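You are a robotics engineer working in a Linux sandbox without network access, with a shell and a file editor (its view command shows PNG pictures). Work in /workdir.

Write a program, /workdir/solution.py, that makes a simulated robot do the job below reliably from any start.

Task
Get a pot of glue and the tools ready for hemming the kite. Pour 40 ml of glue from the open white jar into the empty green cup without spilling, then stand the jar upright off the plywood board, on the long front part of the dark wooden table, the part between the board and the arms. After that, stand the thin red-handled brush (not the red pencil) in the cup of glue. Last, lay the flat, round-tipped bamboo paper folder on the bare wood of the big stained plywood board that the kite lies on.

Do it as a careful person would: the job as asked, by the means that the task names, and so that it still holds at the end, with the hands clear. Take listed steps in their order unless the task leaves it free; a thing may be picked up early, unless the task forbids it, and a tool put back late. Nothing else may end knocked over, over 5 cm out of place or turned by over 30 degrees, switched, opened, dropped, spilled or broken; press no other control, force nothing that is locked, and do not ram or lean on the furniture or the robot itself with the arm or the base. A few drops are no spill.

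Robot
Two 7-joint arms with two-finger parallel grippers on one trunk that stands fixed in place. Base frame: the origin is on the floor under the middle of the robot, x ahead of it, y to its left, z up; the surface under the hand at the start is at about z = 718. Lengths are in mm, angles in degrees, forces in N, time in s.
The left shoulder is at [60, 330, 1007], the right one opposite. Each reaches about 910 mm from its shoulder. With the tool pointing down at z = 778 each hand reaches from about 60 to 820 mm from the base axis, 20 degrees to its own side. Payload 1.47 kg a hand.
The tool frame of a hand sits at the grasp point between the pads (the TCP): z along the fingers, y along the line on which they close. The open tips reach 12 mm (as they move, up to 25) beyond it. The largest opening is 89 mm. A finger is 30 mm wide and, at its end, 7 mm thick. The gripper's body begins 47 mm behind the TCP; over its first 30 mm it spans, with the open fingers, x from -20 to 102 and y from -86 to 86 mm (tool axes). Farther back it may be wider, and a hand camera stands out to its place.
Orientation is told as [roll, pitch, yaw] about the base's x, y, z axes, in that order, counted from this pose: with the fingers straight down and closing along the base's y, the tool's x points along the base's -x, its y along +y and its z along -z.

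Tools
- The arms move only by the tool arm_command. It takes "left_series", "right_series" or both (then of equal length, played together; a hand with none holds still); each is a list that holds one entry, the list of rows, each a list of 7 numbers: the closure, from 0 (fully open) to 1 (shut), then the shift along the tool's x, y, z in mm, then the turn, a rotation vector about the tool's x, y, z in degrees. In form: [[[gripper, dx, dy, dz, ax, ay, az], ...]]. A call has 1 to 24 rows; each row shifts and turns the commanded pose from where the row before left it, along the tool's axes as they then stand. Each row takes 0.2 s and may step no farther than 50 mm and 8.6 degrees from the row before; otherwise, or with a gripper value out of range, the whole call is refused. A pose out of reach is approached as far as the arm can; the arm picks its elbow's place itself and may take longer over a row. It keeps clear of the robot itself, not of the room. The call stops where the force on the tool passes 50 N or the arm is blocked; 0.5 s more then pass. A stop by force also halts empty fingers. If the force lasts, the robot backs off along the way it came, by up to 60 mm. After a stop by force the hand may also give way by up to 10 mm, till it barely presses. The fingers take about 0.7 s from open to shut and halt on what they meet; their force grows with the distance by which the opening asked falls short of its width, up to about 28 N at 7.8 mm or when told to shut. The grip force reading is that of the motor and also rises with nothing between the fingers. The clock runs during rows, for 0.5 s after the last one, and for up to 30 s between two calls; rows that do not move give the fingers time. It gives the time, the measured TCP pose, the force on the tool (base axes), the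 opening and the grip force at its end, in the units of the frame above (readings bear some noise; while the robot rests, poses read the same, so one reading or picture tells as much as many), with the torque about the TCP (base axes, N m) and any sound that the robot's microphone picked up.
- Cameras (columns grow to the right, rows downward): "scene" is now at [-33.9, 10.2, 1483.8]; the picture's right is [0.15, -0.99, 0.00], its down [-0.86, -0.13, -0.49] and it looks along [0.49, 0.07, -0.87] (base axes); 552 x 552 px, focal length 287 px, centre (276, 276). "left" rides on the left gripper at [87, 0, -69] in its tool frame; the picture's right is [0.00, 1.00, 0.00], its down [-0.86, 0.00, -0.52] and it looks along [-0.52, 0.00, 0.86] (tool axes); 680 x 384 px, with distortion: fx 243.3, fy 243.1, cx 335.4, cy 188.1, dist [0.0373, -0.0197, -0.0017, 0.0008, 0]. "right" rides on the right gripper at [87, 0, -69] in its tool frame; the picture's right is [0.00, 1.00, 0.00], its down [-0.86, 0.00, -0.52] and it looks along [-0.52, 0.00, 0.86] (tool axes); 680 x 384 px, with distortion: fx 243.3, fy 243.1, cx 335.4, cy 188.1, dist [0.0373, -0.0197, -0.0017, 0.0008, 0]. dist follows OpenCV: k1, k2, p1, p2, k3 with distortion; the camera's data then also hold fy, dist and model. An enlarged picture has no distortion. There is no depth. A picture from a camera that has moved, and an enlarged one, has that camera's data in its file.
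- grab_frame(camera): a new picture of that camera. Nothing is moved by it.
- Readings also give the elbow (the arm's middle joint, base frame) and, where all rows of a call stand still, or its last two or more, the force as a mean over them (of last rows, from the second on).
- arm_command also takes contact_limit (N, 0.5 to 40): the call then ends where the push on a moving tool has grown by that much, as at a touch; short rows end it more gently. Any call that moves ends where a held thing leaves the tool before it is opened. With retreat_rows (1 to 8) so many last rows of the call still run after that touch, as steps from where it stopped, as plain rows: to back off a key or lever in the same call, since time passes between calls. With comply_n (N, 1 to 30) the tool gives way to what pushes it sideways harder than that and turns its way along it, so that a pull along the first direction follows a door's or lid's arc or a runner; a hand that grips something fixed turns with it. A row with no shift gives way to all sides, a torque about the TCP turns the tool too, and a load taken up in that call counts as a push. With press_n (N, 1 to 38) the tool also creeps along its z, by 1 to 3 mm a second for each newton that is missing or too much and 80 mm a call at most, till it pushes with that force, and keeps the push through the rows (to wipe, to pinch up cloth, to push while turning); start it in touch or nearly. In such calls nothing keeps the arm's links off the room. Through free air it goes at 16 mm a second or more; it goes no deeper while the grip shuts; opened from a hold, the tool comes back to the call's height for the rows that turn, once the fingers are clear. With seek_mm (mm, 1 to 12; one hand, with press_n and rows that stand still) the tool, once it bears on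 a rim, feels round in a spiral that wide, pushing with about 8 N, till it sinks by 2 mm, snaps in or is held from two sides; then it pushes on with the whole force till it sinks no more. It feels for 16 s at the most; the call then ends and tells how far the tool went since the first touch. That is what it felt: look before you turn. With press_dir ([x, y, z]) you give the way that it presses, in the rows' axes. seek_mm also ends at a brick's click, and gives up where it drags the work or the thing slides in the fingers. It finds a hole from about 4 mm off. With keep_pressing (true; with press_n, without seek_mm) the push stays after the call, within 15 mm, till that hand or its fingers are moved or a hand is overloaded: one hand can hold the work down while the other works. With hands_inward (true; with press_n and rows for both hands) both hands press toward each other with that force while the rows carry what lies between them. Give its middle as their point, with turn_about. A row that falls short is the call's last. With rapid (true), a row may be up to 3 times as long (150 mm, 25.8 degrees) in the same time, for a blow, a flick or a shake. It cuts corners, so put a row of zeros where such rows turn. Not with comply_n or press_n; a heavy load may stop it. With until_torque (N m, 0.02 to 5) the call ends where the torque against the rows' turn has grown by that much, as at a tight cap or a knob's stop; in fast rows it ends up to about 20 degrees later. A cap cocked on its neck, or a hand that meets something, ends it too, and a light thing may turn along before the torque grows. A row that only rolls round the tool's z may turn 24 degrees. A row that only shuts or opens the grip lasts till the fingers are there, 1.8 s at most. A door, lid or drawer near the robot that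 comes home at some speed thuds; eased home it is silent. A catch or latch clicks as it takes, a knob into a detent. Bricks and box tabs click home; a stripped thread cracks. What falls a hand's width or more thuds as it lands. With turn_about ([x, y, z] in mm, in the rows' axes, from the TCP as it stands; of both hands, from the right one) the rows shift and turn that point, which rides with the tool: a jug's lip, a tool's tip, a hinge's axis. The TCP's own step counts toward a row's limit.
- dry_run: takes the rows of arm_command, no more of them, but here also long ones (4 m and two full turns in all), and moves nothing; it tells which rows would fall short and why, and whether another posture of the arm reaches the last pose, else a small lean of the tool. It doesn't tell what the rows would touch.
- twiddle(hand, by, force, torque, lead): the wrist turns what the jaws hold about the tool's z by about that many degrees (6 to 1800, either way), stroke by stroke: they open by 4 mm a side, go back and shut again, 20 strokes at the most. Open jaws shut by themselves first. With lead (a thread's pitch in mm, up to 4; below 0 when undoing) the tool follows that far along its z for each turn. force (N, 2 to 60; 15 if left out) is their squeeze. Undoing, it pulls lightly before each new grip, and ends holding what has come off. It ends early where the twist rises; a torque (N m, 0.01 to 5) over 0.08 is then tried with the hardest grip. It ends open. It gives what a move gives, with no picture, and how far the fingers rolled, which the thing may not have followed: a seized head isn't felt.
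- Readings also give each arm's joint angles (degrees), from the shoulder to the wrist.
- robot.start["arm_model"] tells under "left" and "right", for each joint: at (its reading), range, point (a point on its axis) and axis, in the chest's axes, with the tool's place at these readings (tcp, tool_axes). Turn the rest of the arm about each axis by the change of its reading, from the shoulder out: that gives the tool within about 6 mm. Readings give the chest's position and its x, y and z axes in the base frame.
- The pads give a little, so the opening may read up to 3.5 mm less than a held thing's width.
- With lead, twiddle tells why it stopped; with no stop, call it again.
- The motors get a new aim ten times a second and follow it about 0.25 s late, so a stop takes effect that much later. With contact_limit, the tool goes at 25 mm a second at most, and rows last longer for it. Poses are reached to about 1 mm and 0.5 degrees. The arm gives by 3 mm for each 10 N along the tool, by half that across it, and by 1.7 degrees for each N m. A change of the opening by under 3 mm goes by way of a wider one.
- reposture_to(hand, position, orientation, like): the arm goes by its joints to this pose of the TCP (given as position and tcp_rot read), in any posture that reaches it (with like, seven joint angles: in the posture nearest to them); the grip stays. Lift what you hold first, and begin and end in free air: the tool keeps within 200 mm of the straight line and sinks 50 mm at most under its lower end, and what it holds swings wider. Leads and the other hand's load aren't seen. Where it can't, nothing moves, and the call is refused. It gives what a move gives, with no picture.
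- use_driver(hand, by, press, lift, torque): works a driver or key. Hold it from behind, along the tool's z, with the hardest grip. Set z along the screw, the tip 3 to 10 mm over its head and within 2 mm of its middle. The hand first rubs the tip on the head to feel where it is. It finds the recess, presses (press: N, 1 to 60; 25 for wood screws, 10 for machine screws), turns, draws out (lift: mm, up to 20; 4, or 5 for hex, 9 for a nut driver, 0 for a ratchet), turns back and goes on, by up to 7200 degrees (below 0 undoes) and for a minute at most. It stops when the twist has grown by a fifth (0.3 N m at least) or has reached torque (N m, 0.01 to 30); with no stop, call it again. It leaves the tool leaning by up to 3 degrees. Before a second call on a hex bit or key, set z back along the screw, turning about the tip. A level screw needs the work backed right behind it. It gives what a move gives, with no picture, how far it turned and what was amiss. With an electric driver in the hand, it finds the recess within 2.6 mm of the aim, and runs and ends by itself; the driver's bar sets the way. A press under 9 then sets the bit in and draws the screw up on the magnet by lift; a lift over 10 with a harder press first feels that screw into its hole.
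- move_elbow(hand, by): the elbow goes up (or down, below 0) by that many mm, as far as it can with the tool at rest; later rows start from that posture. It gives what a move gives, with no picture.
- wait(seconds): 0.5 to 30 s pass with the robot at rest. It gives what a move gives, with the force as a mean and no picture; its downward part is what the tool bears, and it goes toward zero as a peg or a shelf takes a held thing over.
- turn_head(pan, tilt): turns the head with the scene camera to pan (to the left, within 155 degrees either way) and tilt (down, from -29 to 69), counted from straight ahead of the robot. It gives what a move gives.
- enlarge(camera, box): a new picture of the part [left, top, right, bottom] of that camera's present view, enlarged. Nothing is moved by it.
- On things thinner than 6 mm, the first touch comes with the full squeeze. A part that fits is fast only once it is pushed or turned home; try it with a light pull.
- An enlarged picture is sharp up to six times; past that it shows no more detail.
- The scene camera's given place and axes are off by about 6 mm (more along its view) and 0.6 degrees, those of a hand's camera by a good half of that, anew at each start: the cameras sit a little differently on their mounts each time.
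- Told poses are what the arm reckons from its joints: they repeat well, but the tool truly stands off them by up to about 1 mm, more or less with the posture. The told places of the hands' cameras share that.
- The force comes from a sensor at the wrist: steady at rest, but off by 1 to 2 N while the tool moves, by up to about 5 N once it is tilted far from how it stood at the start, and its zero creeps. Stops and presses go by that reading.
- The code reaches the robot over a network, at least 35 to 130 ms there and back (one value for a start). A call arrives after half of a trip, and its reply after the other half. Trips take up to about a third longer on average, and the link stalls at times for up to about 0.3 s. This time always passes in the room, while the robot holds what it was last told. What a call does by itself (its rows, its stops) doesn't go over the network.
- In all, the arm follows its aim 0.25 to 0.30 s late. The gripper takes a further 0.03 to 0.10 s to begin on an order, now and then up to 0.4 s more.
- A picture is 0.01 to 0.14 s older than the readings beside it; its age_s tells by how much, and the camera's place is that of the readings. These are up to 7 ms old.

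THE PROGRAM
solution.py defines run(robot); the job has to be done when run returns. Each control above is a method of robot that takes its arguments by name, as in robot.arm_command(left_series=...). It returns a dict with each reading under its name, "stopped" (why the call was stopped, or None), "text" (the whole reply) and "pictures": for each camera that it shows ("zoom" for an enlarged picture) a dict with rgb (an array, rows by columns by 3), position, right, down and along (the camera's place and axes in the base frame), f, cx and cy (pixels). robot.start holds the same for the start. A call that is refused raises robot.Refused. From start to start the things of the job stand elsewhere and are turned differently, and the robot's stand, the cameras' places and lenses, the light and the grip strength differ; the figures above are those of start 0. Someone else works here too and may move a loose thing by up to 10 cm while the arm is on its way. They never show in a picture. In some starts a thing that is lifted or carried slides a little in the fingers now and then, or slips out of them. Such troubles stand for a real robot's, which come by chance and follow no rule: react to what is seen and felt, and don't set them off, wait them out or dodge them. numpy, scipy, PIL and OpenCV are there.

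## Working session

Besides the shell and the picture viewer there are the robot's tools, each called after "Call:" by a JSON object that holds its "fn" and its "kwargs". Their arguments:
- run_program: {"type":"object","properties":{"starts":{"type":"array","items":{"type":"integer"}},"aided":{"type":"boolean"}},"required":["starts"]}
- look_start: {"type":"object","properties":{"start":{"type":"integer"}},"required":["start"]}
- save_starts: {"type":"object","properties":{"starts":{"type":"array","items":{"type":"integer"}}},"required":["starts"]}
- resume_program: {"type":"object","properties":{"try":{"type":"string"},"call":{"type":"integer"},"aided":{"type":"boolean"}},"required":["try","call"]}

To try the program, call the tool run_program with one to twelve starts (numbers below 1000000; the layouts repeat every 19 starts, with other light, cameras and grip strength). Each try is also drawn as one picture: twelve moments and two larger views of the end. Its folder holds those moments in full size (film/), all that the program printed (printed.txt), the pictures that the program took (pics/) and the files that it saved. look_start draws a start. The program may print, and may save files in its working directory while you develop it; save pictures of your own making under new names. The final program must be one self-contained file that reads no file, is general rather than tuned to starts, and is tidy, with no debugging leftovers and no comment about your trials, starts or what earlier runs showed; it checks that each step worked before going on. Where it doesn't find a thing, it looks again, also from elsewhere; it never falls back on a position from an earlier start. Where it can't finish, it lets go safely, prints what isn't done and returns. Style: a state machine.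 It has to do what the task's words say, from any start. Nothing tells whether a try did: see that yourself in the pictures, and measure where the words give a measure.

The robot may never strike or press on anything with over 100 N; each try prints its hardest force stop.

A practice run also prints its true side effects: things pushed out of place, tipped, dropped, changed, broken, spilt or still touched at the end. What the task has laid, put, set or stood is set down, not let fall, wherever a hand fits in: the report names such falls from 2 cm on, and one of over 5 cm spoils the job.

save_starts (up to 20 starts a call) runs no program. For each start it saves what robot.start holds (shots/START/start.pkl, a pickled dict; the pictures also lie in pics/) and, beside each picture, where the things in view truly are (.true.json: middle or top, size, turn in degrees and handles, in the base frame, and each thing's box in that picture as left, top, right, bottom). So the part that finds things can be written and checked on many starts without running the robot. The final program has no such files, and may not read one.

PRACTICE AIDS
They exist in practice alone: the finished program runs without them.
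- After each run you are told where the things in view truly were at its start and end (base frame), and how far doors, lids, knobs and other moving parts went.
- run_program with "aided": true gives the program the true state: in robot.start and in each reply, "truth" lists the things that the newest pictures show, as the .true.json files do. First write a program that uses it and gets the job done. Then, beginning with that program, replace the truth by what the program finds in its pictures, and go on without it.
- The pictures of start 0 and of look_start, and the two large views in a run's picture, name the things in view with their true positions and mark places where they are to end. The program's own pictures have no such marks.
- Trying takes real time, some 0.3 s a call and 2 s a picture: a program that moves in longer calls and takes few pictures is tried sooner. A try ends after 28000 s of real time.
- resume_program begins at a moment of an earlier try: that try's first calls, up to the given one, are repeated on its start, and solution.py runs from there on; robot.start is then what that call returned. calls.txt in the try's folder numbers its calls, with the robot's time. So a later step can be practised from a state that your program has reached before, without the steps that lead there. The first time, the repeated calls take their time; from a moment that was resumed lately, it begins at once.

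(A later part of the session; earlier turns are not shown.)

Call:
{"fn": "run_program", "kwargs": {"starts": [213,216,218,220,207,209,204,217], "aided": true}}

```text
start 213: the program ran to its end; ended at 64 s after 78 calls; force stops 0; side effects: spilled 41 ml or g; glue jar is still touched; something was spilt; picture: runs/029_start213/film.png
truly, at the start (base frame, mm): glue jar middle [703.0, -32.0, 766.0], turned 21.0 degrees; rinse cup middle [528.0, 18.0, 761.0], turned -101.0 degrees; bench front leaf top [375.0, 47.0, 718.0], turned -90.0 degrees; glue brush middle [673.0, -248.0, 723.0], turned -85.0 degrees; bamboo paper folder middle [378.0, -330.0, 721.0], turned -99.0 degrees; plywood work board top [910.0, -230.0, 720.0], turned -90.0 degrees; thread spool middle [485.0, 520.0, 739.0], turned -90.0 degrees; paper offcut middle [490.0, -337.0, 720.0], its own corners [[468.0, -298.0, 718.0], [478.0, -350.0, 722.0], [507.0, -380.0, 718.0], [499.0, -276.0, 718.0]], 100% lying open; paper offcut middle [522.0, -303.0, 719.0], its own corners [[500.0, -273.0, 718.0], [469.0, -296.0, 718.0], [558.0, -336.0, 718.0], [555.0, -303.0, 718.0]], 100% lying open; paper offcut middle [485.0, -408.0, 720.0], its own corners [[449.0, -394.0, 718.0], [460.0, -420.0, 718.0], [494.0, -423.0, 721.0], [518.0, -395.0, 718.0]], 100% lying open; clothes peg middle [495.0, 590.0, 723.0], turned -70.0 degrees; paper offcut middle [552.0, -270.0, 719.0], its own corners [[532.0, -257.0, 723.0], [535.0, -294.0, 719.0], [567.0, -305.0, 718.0], [568.0, -246.0, 718.0]], 100% lying open; paper offcut middle [523.0, -385.0, 720.0], its own corners [[502.0, -377.0, 719.0], [507.0, -387.0, 719.0], [545.0, -400.0, 718.0], [531.0, -378.0, 718.0]], 100% lying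 open; paper offcut middle [547.0, -364.0, 720.0], its own corners [[542.0, -339.0, 718.0], [533.0, -380.0, 718.0], [558.0, -373.0, 720.0], [559.0, -353.0, 718.0]], 100% lying open
truly, at the end (base frame, mm): glue jar middle [574.0, -97.0, 884.0], turned 72.0 degrees; rinse cup middle [528.0, 18.0, 761.0], turned -101.0 degrees; bench front leaf top [375.0, 47.0, 718.0], turned -90.0 degrees; glue brush middle [673.0, -248.0, 723.0], turned -85.0 degrees; bamboo paper folder middle [378.0, -330.0, 721.0], turned -99.0 degrees; plywood work board top [910.0, -230.0, 720.0], turned -90.0 degrees; paper offcut middle [552.0, -270.0, 719.0], its own corners [[532.0, -257.0, 723.0], [535.0, -294.0, 719.0], [567.0, -305.0, 718.0], [568.0, -246.0, 718.0]], 100% lying open; paper offcut middle [522.0, -303.0, 719.0], its own corners [[500.0, -273.0, 718.0], [469.0, -296.0, 718.0], [558.0, -336.0, 718.0], [555.0, -303.0, 718.0]], 100% lying open; paper offcut middle [490.0, -337.0, 720.0], its own corners [[468.0, -298.0, 718.0], [478.0, -350.0, 722.0], [507.0, -380.0, 718.0], [499.0, -276.0, 718.0]], 100% lying open; glue jar cap middle [903.0, -73.0, 727.0], turned -90.0 degrees; paper offcut middle [485.0, -408.0, 720.0], its own corners [[449.0, -394.0, 718.0], [460.0, -420.0, 718.0], [494.0, -423.0, 721.0], [518.0, -395.0, 718.0]], 100% lying open; clothes peg middle [495.0, 590.0, 723.0], turned -70.0 degrees; thread spool middle [485.0, 520.0, 739.0], turned -90.0 degrees; clothes peg middle [570.0, 600.0, 723.0], turned -20.0 degrees; line spool middle [505.0, -478.0, 738.0], turned -70.0 degrees; small open bag middle [505.0, -478.0, 734.0]
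END t 63.6

start 216: the program ran to its end; ended at 64 s after 75 calls; force stops 0; side effects: spilled 41 ml or g; glue jar is still touched; something was spilt; picture: runs/029_start216/film.png
truly, at the start (base frame, mm): glue jar middle [794.0, -37.0, 766.0], turned 76.0 degrees; rinse cup middle [366.0, -5.0, 761.0], turned 159.0 degrees; bench front leaf top [375.0, 47.0, 718.0], turned -90.0 degrees; glue brush middle [656.0, -344.0, 723.0], turned -40.0 degrees; bamboo paper folder middle [264.0, -219.0, 721.0], turned -37.0 degrees; plywood work board top [910.0, -230.0, 720.0], turned -90.0 degrees; paper offcut middle [490.0, -337.0, 720.0], its own corners [[468.0, -298.0, 718.0], [478.0, -350.0, 722.0], [507.0, -380.0, 718.0], [499.0, -276.0, 718.0]], 100% lying open; paper offcut middle [522.0, -303.0, 719.0], its own corners [[500.0, -273.0, 718.0], [469.0, -296.0, 718.0], [558.0, -336.0, 718.0], [555.0, -303.0, 718.0]], 100% lying open; paper offcut middle [552.0, -270.0, 719.0], its own corners [[532.0, -257.0, 723.0], [535.0, -294.0, 719.0], [567.0, -305.0, 718.0], [568.0, -246.0, 718.0]], 100% lying open; paper offcut middle [485.0, -408.0, 720.0], its own corners [[449.0, -394.0, 718.0], [460.0, -420.0, 718.0], [494.0, -423.0, 721.0], [518.0, -395.0, 718.0]], 100% lying open; paper offcut middle [523.0, -385.0, 720.0], its own corners [[502.0, -377.0, 719.0], [507.0, -387.0, 719.0], [545.0, -400.0, 718.0], [531.0, -378.0, 718.0]], 100% lying open; paper offcut middle [547.0, -364.0, 720.0], its own corners [[542.0, -339.0, 718.0], [533.0, -380.0, 718.0], [558.0, -373.0, 720.0], [559.0, -353.0, 718.0]], 100% lying open
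truly, at the end (base frame, mm): glue jar middle [426.0, -105.0, 887.0], turned 145.0 degrees; rinse cup middle [366.0, -5.0, 761.0], turned 159.0 degrees; bench front leaf top [375.0, 47.0, 718.0], turned -90.0 degrees; glue brush middle [656.0, -344.0, 723.0], turned -40.0 degrees; bamboo paper folder middle [264.0, -219.0, 721.0], turned -37.0 degrees; plywood work board top [910.0, -230.0, 720.0], turned -90.0 degrees; paper offcut middle [552.0, -270.0, 719.0], its own corners [[532.0, -257.0, 723.0], [535.0, -294.0, 719.0], [567.0, -305.0, 718.0], [568.0, -246.0, 718.0]], 100% lying open; paper offcut middle [522.0, -303.0, 719.0], its own corners [[500.0, -273.0, 718.0], [469.0, -296.0, 718.0], [558.0, -336.0, 718.0], [555.0, -303.0, 718.0]], 100% lying open; paper offcut middle [490.0, -337.0, 720.0], its own corners [[468.0, -298.0, 718.0], [478.0, -350.0, 722.0], [507.0, -380.0, 718.0], [499.0, -276.0, 718.0]], 100% lying open; paper offcut middle [547.0, -364.0, 720.0], its own corners [[542.0, -339.0, 718.0], [533.0, -380.0, 718.0], [558.0, -373.0, 720.0], [559.0, -353.0, 718.0]], 100% lying open; paper scrap middle [713.0, -117.0, 721.0], its own corners [[700.0, -113.0, 720.0], [715.0, -130.0, 720.0], [724.0, -124.0, 720.0], [712.0, -103.0, 720.0]], 100% lying open; paper offcut middle [523.0, -385.0, 720.0], its own corners [[502.0, -377.0, 719.0], [507.0, -387.0, 719.0], [545.0, -400.0, 718.0], [531.0, -378.0, 718.0]], 100% lying open; paper offcut middle [485.0, -408.0, 720.0], its own corners [[449.0, -394.0, 718.0], [460.0, -420.0, 718.0], [494.0, -423.0, 721.0], [518.0, -395.0, 718.0]], 100% lying open; clothes peg middle [495.0, 590.0, 723.0], turned -70.0 degrees; thread spool middle [485.0, 520.0, 739.0], turned -90.0 degrees; clothes peg middle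 [570.0, 600.0, 723.0], turned -20.0 degrees
END t 64.1

start 218: the program ran to its end; ended at 63 s after 75 calls; force stops 0; side effects: spilled 41 ml or g; glue jar is still touched; something was spilt; picture: runs/029_start218/film.png
truly, at the start (base frame, mm): glue jar middle [786.0, 0.0, 766.0], turned 16.0 degrees; rinse cup middle [525.0, 17.0, 761.0], turned -53.0 degrees; bench front leaf top [375.0, 47.0, 718.0], turned -90.0 degrees; glue brush middle [649.0, -291.0, 723.0], turned 124.0 degrees; bamboo paper folder middle [311.0, -230.0, 721.0], turned -170.0 degrees; plywood work board top [910.0, -230.0, 720.0], turned -90.0 degrees; paper offcut middle [490.0, -337.0, 720.0], its own corners [[468.0, -298.0, 718.0], [478.0, -350.0, 722.0], [507.0, -380.0, 718.0], [499.0, -276.0, 718.0]], 100% lying open; paper offcut middle [522.0, -303.0, 719.0], its own corners [[500.0, -273.0, 718.0], [469.0, -296.0, 718.0], [558.0, -336.0, 718.0], [555.0, -303.0, 718.0]], 100% lying open; paper offcut middle [552.0, -270.0, 719.0], its own corners [[532.0, -257.0, 723.0], [535.0, -294.0, 719.0], [567.0, -305.0, 718.0], [568.0, -246.0, 718.0]], 100% lying open; paper offcut middle [485.0, -408.0, 720.0], its own corners [[449.0, -394.0, 718.0], [460.0, -420.0, 718.0], [494.0, -423.0, 721.0], [518.0, -395.0, 718.0]], 100% lying open; paper offcut middle [523.0, -385.0, 720.0], its own corners [[502.0, -377.0, 719.0], [507.0, -387.0, 719.0], [545.0, -400.0, 718.0], [531.0, -378.0, 718.0]], 100% lying open; paper offcut middle [547.0, -364.0, 720.0], its own corners [[542.0, -339.0, 718.0], [533.0, -380.0, 718.0], [558.0, -373.0, 720.0], [559.0, -353.0, 718.0]], 100% lying open; line spool middle [505.0, -478.0, 738.0], turned -70.0 degrees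; small open bag middle [505.0, -478.0, 734.0]
truly, at the end (base frame, mm): glue jar middle [570.0, -94.0, 888.0], turned 70.0 degrees; rinse cup middle [525.0, 17.0, 761.0], turned -53.0 degrees; bench front leaf top [375.0, 47.0, 718.0], turned -90.0 degrees; glue brush middle [649.0, -291.0, 723.0], turned 124.0 degrees; bamboo paper folder middle [311.0, -230.0, 721.0], turned -170.0 degrees; paper scrap middle [713.0, -117.0, 721.0], its own corners [[700.0, -113.0, 720.0], [715.0, -130.0, 720.0], [724.0, -124.0, 720.0], [712.0, -103.0, 720.0]], 100% lying open; paper offcut middle [552.0, -270.0, 719.0], its own corners [[532.0, -257.0, 723.0], [535.0, -294.0, 719.0], [567.0, -305.0, 718.0], [568.0, -246.0, 718.0]], 100% lying open; paper offcut middle [522.0, -303.0, 719.0], its own corners [[500.0, -273.0, 718.0], [469.0, -296.0, 718.0], [558.0, -336.0, 718.0], [555.0, -303.0, 718.0]], 100% lying open; paper offcut middle [490.0, -337.0, 720.0], its own corners [[468.0, -298.0, 718.0], [478.0, -350.0, 722.0], [507.0, -380.0, 718.0], [499.0, -276.0, 718.0]], 100% lying open; paper offcut middle [547.0, -364.0, 720.0], its own corners [[542.0, -339.0, 718.0], [533.0, -380.0, 718.0], [558.0, -373.0, 720.0], [559.0, -353.0, 718.0]], 100% lying open; paper offcut middle [523.0, -385.0, 720.0], its own corners [[502.0, -377.0, 719.0], [507.0, -387.0, 719.0], [545.0, -400.0, 718.0], [531.0, -378.0, 718.0]], 100% lying open; paper offcut middle [485.0, -408.0, 720.0], its own corners [[449.0, -394.0, 718.0], [460.0, -420.0, 718.0], [494.0, -423.0, 721.0], [518.0, -395.0, 718.0]], 100% lying open; glue jar cap middle [903.0, -73.0, 727.0], turned -90.0 degrees; clothes peg middle [495.0, 590.0, 723.0], turned -70.0 degrees; thread spool middle [485.0, 520.0, 739.0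], turned -90.0 degrees; clothes peg middle [570.0, 600.0, 723.0], turned -20.0 degrees
END t 62.8

start 220: the program ran to its end; ended at 98 s after 109 calls; force stops 0; side effects: spilled 42 ml or g; glue jar is still touched; something was spilt; picture: runs/029_start220/film.png
truly, at the start (base frame, mm): glue jar middle [756.0, -33.0, 766.0], turned -54.0 degrees; rinse cup middle [504.0, -15.0, 761.0], turned 158.0 degrees; bench front leaf top [375.0, 47.0, 718.0], turned -90.0 degrees; glue brush middle [632.0, -151.0, 723.0], turned 68.0 degrees; bamboo paper folder middle [239.0, -169.0, 721.0], turned -41.0 degrees; plywood work board top [910.0, -230.0, 720.0], turned -90.0 degrees; paper offcut middle [490.0, -337.0, 720.0], its own corners [[468.0, -298.0, 718.0], [478.0, -350.0, 722.0], [507.0, -380.0, 718.0], [499.0, -276.0, 718.0]], 100% lying open; paper offcut middle [522.0, -303.0, 719.0], its own corners [[500.0, -273.0, 718.0], [469.0, -296.0, 718.0], [558.0, -336.0, 718.0], [555.0, -303.0, 718.0]], 100% lying open; paper offcut middle [552.0, -270.0, 719.0], its own corners [[532.0, -257.0, 723.0], [535.0, -294.0, 719.0], [567.0, -305.0, 718.0], [568.0, -246.0, 718.0]], 100% lying open; paper offcut middle [485.0, -408.0, 720.0], its own corners [[449.0, -394.0, 718.0], [460.0, -420.0, 718.0], [494.0, -423.0, 721.0], [518.0, -395.0, 718.0]], 100% lying open; paper offcut middle [523.0, -385.0, 720.0], its own corners [[502.0, -377.0, 719.0], [507.0, -387.0, 719.0], [545.0, -400.0, 718.0], [531.0, -378.0, 718.0]], 100% lying open; paper offcut middle [547.0, -364.0, 720.0], its own corners [[542.0, -339.0, 718.0], [533.0, -380.0, 718.0], [558.0, -373.0, 720.0], [559.0, -353.0, 718.0]], 100% lying open; line spool middle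 [505.0, -478.0, 738.0], turned -70.0 degrees; small open bag middle [505.0, -478.0, 734.0]
truly, at the end (base frame, mm): glue jar middle [546.0, -130.0, 887.0], turned 2.0 degrees; rinse cup middle [504.0, -15.0, 761.0], turned 158.0 degrees; bench front leaf top [375.0, 47.0, 718.0], turned -90.0 degrees; glue brush middle [632.0, -151.0, 723.0], turned 68.0 degrees; bamboo paper folder middle [239.0, -169.0, 721.0], turned -41.0 degrees; plywood work board top [910.0, -230.0, 720.0], turned -90.0 degrees; paper offcut middle [552.0, -270.0, 719.0], its own corners [[532.0, -257.0, 723.0], [535.0, -294.0, 719.0], [567.0, -305.0, 718.0], [568.0, -246.0, 718.0]], 100% lying open; paper scrap middle [713.0, -117.0, 721.0], its own corners [[700.0, -113.0, 720.0], [715.0, -130.0, 720.0], [724.0, -124.0, 720.0], [712.0, -103.0, 720.0]], 100% lying open; paper offcut middle [522.0, -303.0, 719.0], its own corners [[500.0, -273.0, 718.0], [469.0, -296.0, 718.0], [558.0, -336.0, 718.0], [555.0, -303.0, 718.0]], 100% lying open; paper offcut middle [490.0, -337.0, 720.0], its own corners [[468.0, -298.0, 718.0], [478.0, -350.0, 722.0], [507.0, -380.0, 718.0], [499.0, -276.0, 718.0]], 100% lying open; paper offcut middle [547.0, -364.0, 720.0], its own corners [[542.0, -339.0, 718.0], [533.0, -380.0, 718.0], [558.0, -373.0, 720.0], [559.0, -353.0, 718.0]], 100% lying open; paper offcut middle [523.0, -385.0, 720.0], its own corners [[502.0, -377.0, 719.0], [507.0, -387.0, 719.0], [545.0, -400.0, 718.0], [531.0, -378.0, 718.0]], 100% lying open; paper offcut middle [485.0, -408.0, 720.0], its own corners [[449.0, -394.0, 718.0], [460.0, -420.0, 718.0], [494.0, -423.0, 721.0], [518.0, -395.0, 718.0]], 100% lying open; line spool middle [505.0, -478.0, 738.0], turned -70.0 degrees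; small open bag middle [505.0, -478.0, 734.0]; clothes peg middle [495.0, 590.0, 723.0], turned -70.0 degrees
BRING_JAR: the jar has slid in the fingers
END t 98.3

start 207: the program ran to its end; ended at 61 s after 78 calls; force stops 0; side effects: spilled 44 ml or g; glue jar is still touched; something was spilt; picture: runs/029_start207/film.png
truly, at the start (base frame, mm): glue jar middle [710.0, -26.0, 766.0], turned 178.0 degrees; rinse cup middle [492.0, 14.0, 761.0], turned 155.0 degrees; bench front leaf top [375.0, 47.0, 718.0], turned -90.0 degrees; glue brush middle [630.0, -94.0, 723.0], turned 103.0 degrees; bamboo paper folder middle [338.0, -138.0, 721.0], turned 117.0 degrees; plywood work board top [910.0, -230.0, 720.0], turned -90.0 degrees; paper offcut middle [490.0, -337.0, 720.0], its own corners [[468.0, -298.0, 718.0], [478.0, -350.0, 722.0], [507.0, -380.0, 718.0], [499.0, -276.0, 718.0]], 100% lying open; paper offcut middle [522.0, -303.0, 719.0], its own corners [[500.0, -273.0, 718.0], [469.0, -296.0, 718.0], [558.0, -336.0, 718.0], [555.0, -303.0, 718.0]], 100% lying open; paper offcut middle [552.0, -270.0, 719.0], its own corners [[532.0, -257.0, 723.0], [535.0, -294.0, 719.0], [567.0, -305.0, 718.0], [568.0, -246.0, 718.0]], 100% lying open; paper offcut middle [485.0, -408.0, 720.0], its own corners [[449.0, -394.0, 718.0], [460.0, -420.0, 718.0], [494.0, -423.0, 721.0], [518.0, -395.0, 718.0]], 100% lying open; paper offcut middle [523.0, -385.0, 720.0], its own corners [[502.0, -377.0, 719.0], [507.0, -387.0, 719.0], [545.0, -400.0, 718.0], [531.0, -378.0, 718.0]], 100% lying open; paper offcut middle [547.0, -364.0, 720.0], its own corners [[542.0, -339.0, 718.0], [533.0, -380.0, 718.0], [558.0, -373.0, 720.0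], [559.0, -353.0, 718.0]], 100% lying open; line spool middle [505.0, -478.0, 738.0], turned -70.0 degrees; small open bag middle [505.0, -478.0, 734.0]
truly, at the end (base frame, mm): glue jar middle [540.0, -95.0, 888.0], turned -127.0 degrees; rinse cup middle [492.0, 14.0, 761.0], turned 155.0 degrees; bench front leaf top [375.0, 47.0, 718.0], turned -90.0 degrees; glue brush middle [630.0, -94.0, 723.0], turned 103.0 degrees; bamboo paper folder middle [338.0, -138.0, 721.0], turned 117.0 degrees; plywood work board top [910.0, -230.0, 720.0], turned -90.0 degrees; paper scrap middle [713.0, -117.0, 721.0], its own corners [[700.0, -113.0, 720.0], [715.0, -130.0, 720.0], [724.0, -124.0, 720.0], [712.0, -103.0, 720.0]], 100% lying open; paper offcut middle [552.0, -270.0, 719.0], its own corners [[532.0, -257.0, 723.0], [535.0, -294.0, 719.0], [567.0, -305.0, 718.0], [568.0, -246.0, 718.0]], 100% lying open; paper offcut middle [522.0, -303.0, 719.0], its own corners [[500.0, -273.0, 718.0], [469.0, -296.0, 718.0], [558.0, -336.0, 718.0], [555.0, -303.0, 718.0]], 100% lying open; paper offcut middle [490.0, -337.0, 720.0], its own corners [[468.0, -298.0, 718.0], [478.0, -350.0, 722.0], [507.0, -380.0, 718.0], [499.0, -276.0, 718.0]], 100% lying open; paper offcut middle [547.0, -364.0, 720.0], its own corners [[542.0, -339.0, 718.0], [533.0, -380.0, 718.0], [558.0, -373.0, 720.0], [559.0, -353.0, 718.0]], 100% lying open; paper offcut middle [523.0, -385.0, 720.0], its own corners [[502.0, -377.0, 719.0], [507.0, -387.0, 719.0], [545.0, -400.0, 718.0], [531.0, -378.0, 718.0]], 100% lying open; paper offcut middle [485.0, -408.0, 720.0], its own corners [[449.0, -394.0, 718.0], [460.0, -420.0, 718.0], [494.0, -423.0, 721.0], [518.0, -395.0, 718.0]], 100% lying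 open; clothes peg middle [495.0, 590.0, 723.0], turned -70.0 degrees; thread spool middle [485.0, 520.0, 739.0], turned -90.0 degrees; glue jar cap middle [903.0, -73.0, 727.0], turned -90.0 degrees
END t 61.3

start 209: the program ran to its end; ended at 64 s after 72 calls; force stops 0; side effects: spilled 42 ml or g; glue jar is still touched; something was spilt; picture: runs/029_start209/film.png
truly, at the start (base frame, mm): glue jar middle [719.0, 20.0, 766.0], turned 116.0 degrees; rinse cup middle [528.0, 60.0, 761.0], turned 35.0 degrees; bench front leaf top [375.0, 97.0, 718.0], turned -90.0 degrees; glue brush middle [677.0, -250.0, 723.0], turned -84.0 degrees; bamboo paper folder middle [487.0, -126.0, 721.0], turned -5.0 degrees; plywood work board top [910.0, -180.0, 720.0], turned -90.0 degrees; paper offcut middle [490.0, -287.0, 720.0], its own corners [[468.0, -248.0, 718.0], [478.0, -300.0, 722.0], [507.0, -330.0, 718.0], [499.0, -226.0, 718.0]], 100% lying open; paper offcut middle [522.0, -253.0, 719.0], its own corners [[500.0, -223.0, 718.0], [469.0, -246.0, 718.0], [558.0, -286.0, 718.0], [555.0, -253.0, 718.0]], 100% lying open; paper offcut middle [552.0, -220.0, 719.0], its own corners [[532.0, -207.0, 723.0], [535.0, -244.0, 719.0], [567.0, -255.0, 718.0], [568.0, -196.0, 718.0]], 100% lying open; paper offcut middle [485.0, -358.0, 720.0], its own corners [[449.0, -344.0, 718.0], [460.0, -370.0, 718.0], [494.0, -373.0, 721.0], [518.0, -345.0, 718.0]], 100% lying open; paper offcut middle [523.0, -335.0, 720.0], its own corners [[502.0, -327.0, 719.0], [507.0, -337.0, 719.0], [545.0, -350.0, 718.0], [531.0, -328.0, 718.0]], 100% lying open; paper offcut middle [547.0, -314.0, 720.0], its own corners [[542.0, -289.0, 718.0],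 [533.0, -330.0, 718.0], [558.0, -323.0, 720.0], [559.0, -303.0, 718.0]], 100% lying open; line spool middle [505.0, -428.0, 738.0], turned -70.0 degrees; small open bag middle [505.0, -428.0, 734.0]
truly, at the end (base frame, mm): glue jar middle [578.0, -48.0, 888.0], turned 165.0 degrees; rinse cup middle [528.0, 60.0, 761.0], turned 35.0 degrees; bench front leaf top [375.0, 97.0, 718.0], turned -90.0 degrees; glue brush middle [677.0, -250.0, 723.0], turned -84.0 degrees; bamboo paper folder middle [487.0, -126.0, 721.0], turned -5.0 degrees; paper scrap middle [713.0, -67.0, 721.0], its own corners [[700.0, -63.0, 720.0], [715.0, -80.0, 720.0], [724.0, -74.0, 720.0], [712.0, -53.0, 720.0]], 100% lying open; paper offcut middle [552.0, -220.0, 719.0], its own corners [[532.0, -207.0, 723.0], [535.0, -244.0, 719.0], [567.0, -255.0, 718.0], [568.0, -196.0, 718.0]], 100% lying open; paper offcut middle [522.0, -253.0, 719.0], its own corners [[500.0, -223.0, 718.0], [469.0, -246.0, 718.0], [558.0, -286.0, 718.0], [555.0, -253.0, 718.0]], 100% lying open; paper offcut middle [490.0, -287.0, 720.0], its own corners [[468.0, -248.0, 718.0], [478.0, -300.0, 722.0], [507.0, -330.0, 718.0], [499.0, -226.0, 718.0]], 100% lying open; paper offcut middle [547.0, -314.0, 720.0], its own corners [[542.0, -289.0, 718.0], [533.0, -330.0, 718.0], [558.0, -323.0, 720.0], [559.0, -303.0, 718.0]], 100% lying open; paper offcut middle [523.0, -335.0, 720.0], its own corners [[502.0, -327.0, 719.0], [507.0, -337.0, 719.0], [545.0, -350.0, 718.0], [531.0, -328.0, 718.0]], 100% lying open; glue jar cap middle [903.0, -23.0, 727.0], turned -90.0 degrees; paper offcut middle [485.0, -358.0, 720.0], its own corners [[449.0, -344.0, 718.0], [460.0, -370.0, 718.0], [494.0, -373.0, 721.0], [518.0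, -345.0, 718.0]], 100% lying open; thread spool middle [485.0, 570.0, 739.0], turned -90.0 degrees; clothes peg middle [495.0, 640.0, 723.0], turned -70.0 degrees; clothes peg middle [570.0, 650.0, 723.0], turned -20.0 degrees
END t 63.5

start 204: the program ran to its end; ended at 63 s after 78 calls; force stops 0; side effects: spilled 43 ml or g; glue jar is still touched; something was spilt; picture: runs/029_start204/film.png
truly, at the start (base frame, mm): glue jar middle [750.0, -33.0, 766.0], turned 152.0 degrees; rinse cup middle [325.0, -9.0, 761.0], turned 15.0 degrees; bench front leaf top [375.0, 47.0, 718.0], turned -90.0 degrees; glue brush middle [626.0, -157.0, 723.0], turned 81.0 degrees; bamboo paper folder middle [230.0, -267.0, 721.0], turned 78.0 degrees; plywood work board top [910.0, -230.0, 720.0], turned -90.0 degrees
truly, at the end (base frame, mm): glue jar middle [396.0, -110.0, 889.0], turned -141.0 degrees; rinse cup middle [325.0, -9.0, 761.0], turned 15.0 degrees; bench front leaf top [375.0, 47.0, 718.0], turned -90.0 degrees; glue brush middle [626.0, -157.0, 723.0], turned 81.0 degrees; bamboo paper folder middle [230.0, -267.0, 721.0], turned 78.0 degrees; plywood work board top [910.0, -230.0, 720.0], turned -90.0 degrees; paper offcut middle [552.0, -270.0, 719.0], its own corners [[532.0, -257.0, 723.0], [535.0, -294.0, 719.0], [567.0, -305.0, 718.0], [568.0, -246.0, 718.0]], 100% lying open; paper offcut middle [522.0, -303.0, 719.0], its own corners [[500.0, -273.0, 718.0], [469.0, -296.0, 718.0], [558.0, -336.0, 718.0], [555.0, -303.0, 718.0]], 100% lying open; paper offcut middle [490.0, -337.0, 720.0], its own corners [[468.0, -298.0, 718.0], [478.0, -350.0, 722.0], [507.0, -380.0, 718.0], [499.0, -276.0, 718.0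]], 100% lying open; paper offcut middle [547.0, -364.0, 720.0], its own corners [[542.0, -339.0, 718.0], [533.0, -380.0, 718.0], [558.0, -373.0, 720.0], [559.0, -353.0, 718.0]], 100% lying open; paper offcut middle [523.0, -385.0, 720.0], its own corners [[502.0, -377.0, 719.0], [507.0, -387.0, 719.0], [545.0, -400.0, 718.0], [531.0, -378.0, 718.0]], 100% lying open; paper offcut middle [485.0, -408.0, 720.0], its own corners [[449.0, -394.0, 718.0], [460.0, -420.0, 718.0], [494.0, -423.0, 721.0], [518.0, -395.0, 718.0]], 100% lying open; paper scrap middle [713.0, -117.0, 721.0], its own corners [[700.0, -113.0, 720.0], [715.0, -130.0, 720.0], [724.0, -124.0, 720.0], [712.0, -103.0, 720.0]], 100% lying open; clothes peg middle [495.0, 590.0, 723.0], turned -70.0 degrees; thread spool middle [485.0, 520.0, 739.0], turned -90.0 degrees; clothes peg middle [570.0, 600.0, 723.0], turned -20.0 degrees
END t 62.6

start 217: the program ran to its end; ended at 63 s after 75 calls; force stops 0; side effects: spilled 41 ml or g; glue jar is still touched; something was spilt; picture: runs/029_start217/film.png
truly, at the start (base frame, mm): glue jar middle [769.0, -28.0, 766.0], turned 46.0 degrees; rinse cup middle [501.0, -2.0, 761.0], turned -142.0 degrees; bench front leaf top [375.0, 47.0, 718.0], turned -90.0 degrees; glue brush middle [659.0, -314.0, 723.0], turned 91.0 degrees; bamboo paper folder middle [441.0, -195.0, 721.0], turned -107.0 degrees; plywood work board top [910.0, -230.0, 720.0], turned -90.0 degrees; paper offcut middle [490.0, -337.0, 720.0], its own corners [[468.0, -298.0, 718.0], [478.0, -350.0, 722.0], [507.0, -380.0, 718.0], [499.0, -276.0, 718.0]], 100% lying open
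truly, at the end (base frame, mm): glue jar middle [545.0, -119.0, 888.0], turned 98.0 degrees; rinse cup middle [501.0, -2.0, 761.0], turned -142.0 degrees; bench front leaf top [375.0, 47.0, 718.0], turned -90.0 degrees; glue brush middle [659.0, -314.0, 723.0], turned 91.0 degrees; bamboo paper folder middle [441.0, -195.0, 721.0], turned -107.0 degrees; paper offcut middle [552.0, -270.0, 719.0], its own corners [[532.0, -257.0, 723.0], [535.0, -294.0, 719.0], [567.0, -305.0, 718.0], [568.0, -246.0, 718.0]], 100% lying open; paper scrap middle [713.0, -117.0, 721.0], its own corners [[700.0, -113.0, 720.0], [715.0, -130.0, 720.0], [724.0, -124.0, 720.0], [712.0, -103.0, 720.0]], 100% lying open; paper offcut middle [522.0, -303.0, 719.0], its own corners [[500.0, -273.0, 718.0], [469.0, -296.0, 718.0], [558.0, -336.0, 718.0], [555.0, -303.0, 718.0]], 100% lying open; paper offcut middle [490.0, -337.0, 720.0], its own corners [[468.0, -298.0, 718.0], [478.0, -350.0, 722.0], [507.0, -380.0, 718.0], [499.0, -276.0, 718.0]], 100% lying open; paper offcut middle [547.0, -364.0, 720.0], its own corners [[542.0, -339.0, 718.0], [533.0, -380.0, 718.0], [558.0, -373.0, 720.0], [559.0, -353.0, 718.0]], 100% lying open; paper offcut middle [523.0, -385.0, 720.0], its own corners [[502.0, -377.0, 719.0], [507.0, -387.0, 719.0], [545.0, -400.0, 718.0], [531.0, -378.0, 718.0]], 100% lying open; paper offcut middle [485.0, -408.0, 720.0], its own corners [[449.0, -394.0, 718.0], [460.0, -420.0, 718.0], [494.0, -423.0, 721.0], [518.0, -395.0, 718.0]], 100% lying open; clothes peg middle [495.0, 590.0, 723.0], turned -70.0 degrees; thread spool middle [485.0, 520.0, 739.0], turned -90.0 degrees; line spool middle [505.0, -478.0, 738.0], turned -70.0 degrees; small open bag middle [505.0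, -478.0, 734.0]
END t 62.6
```

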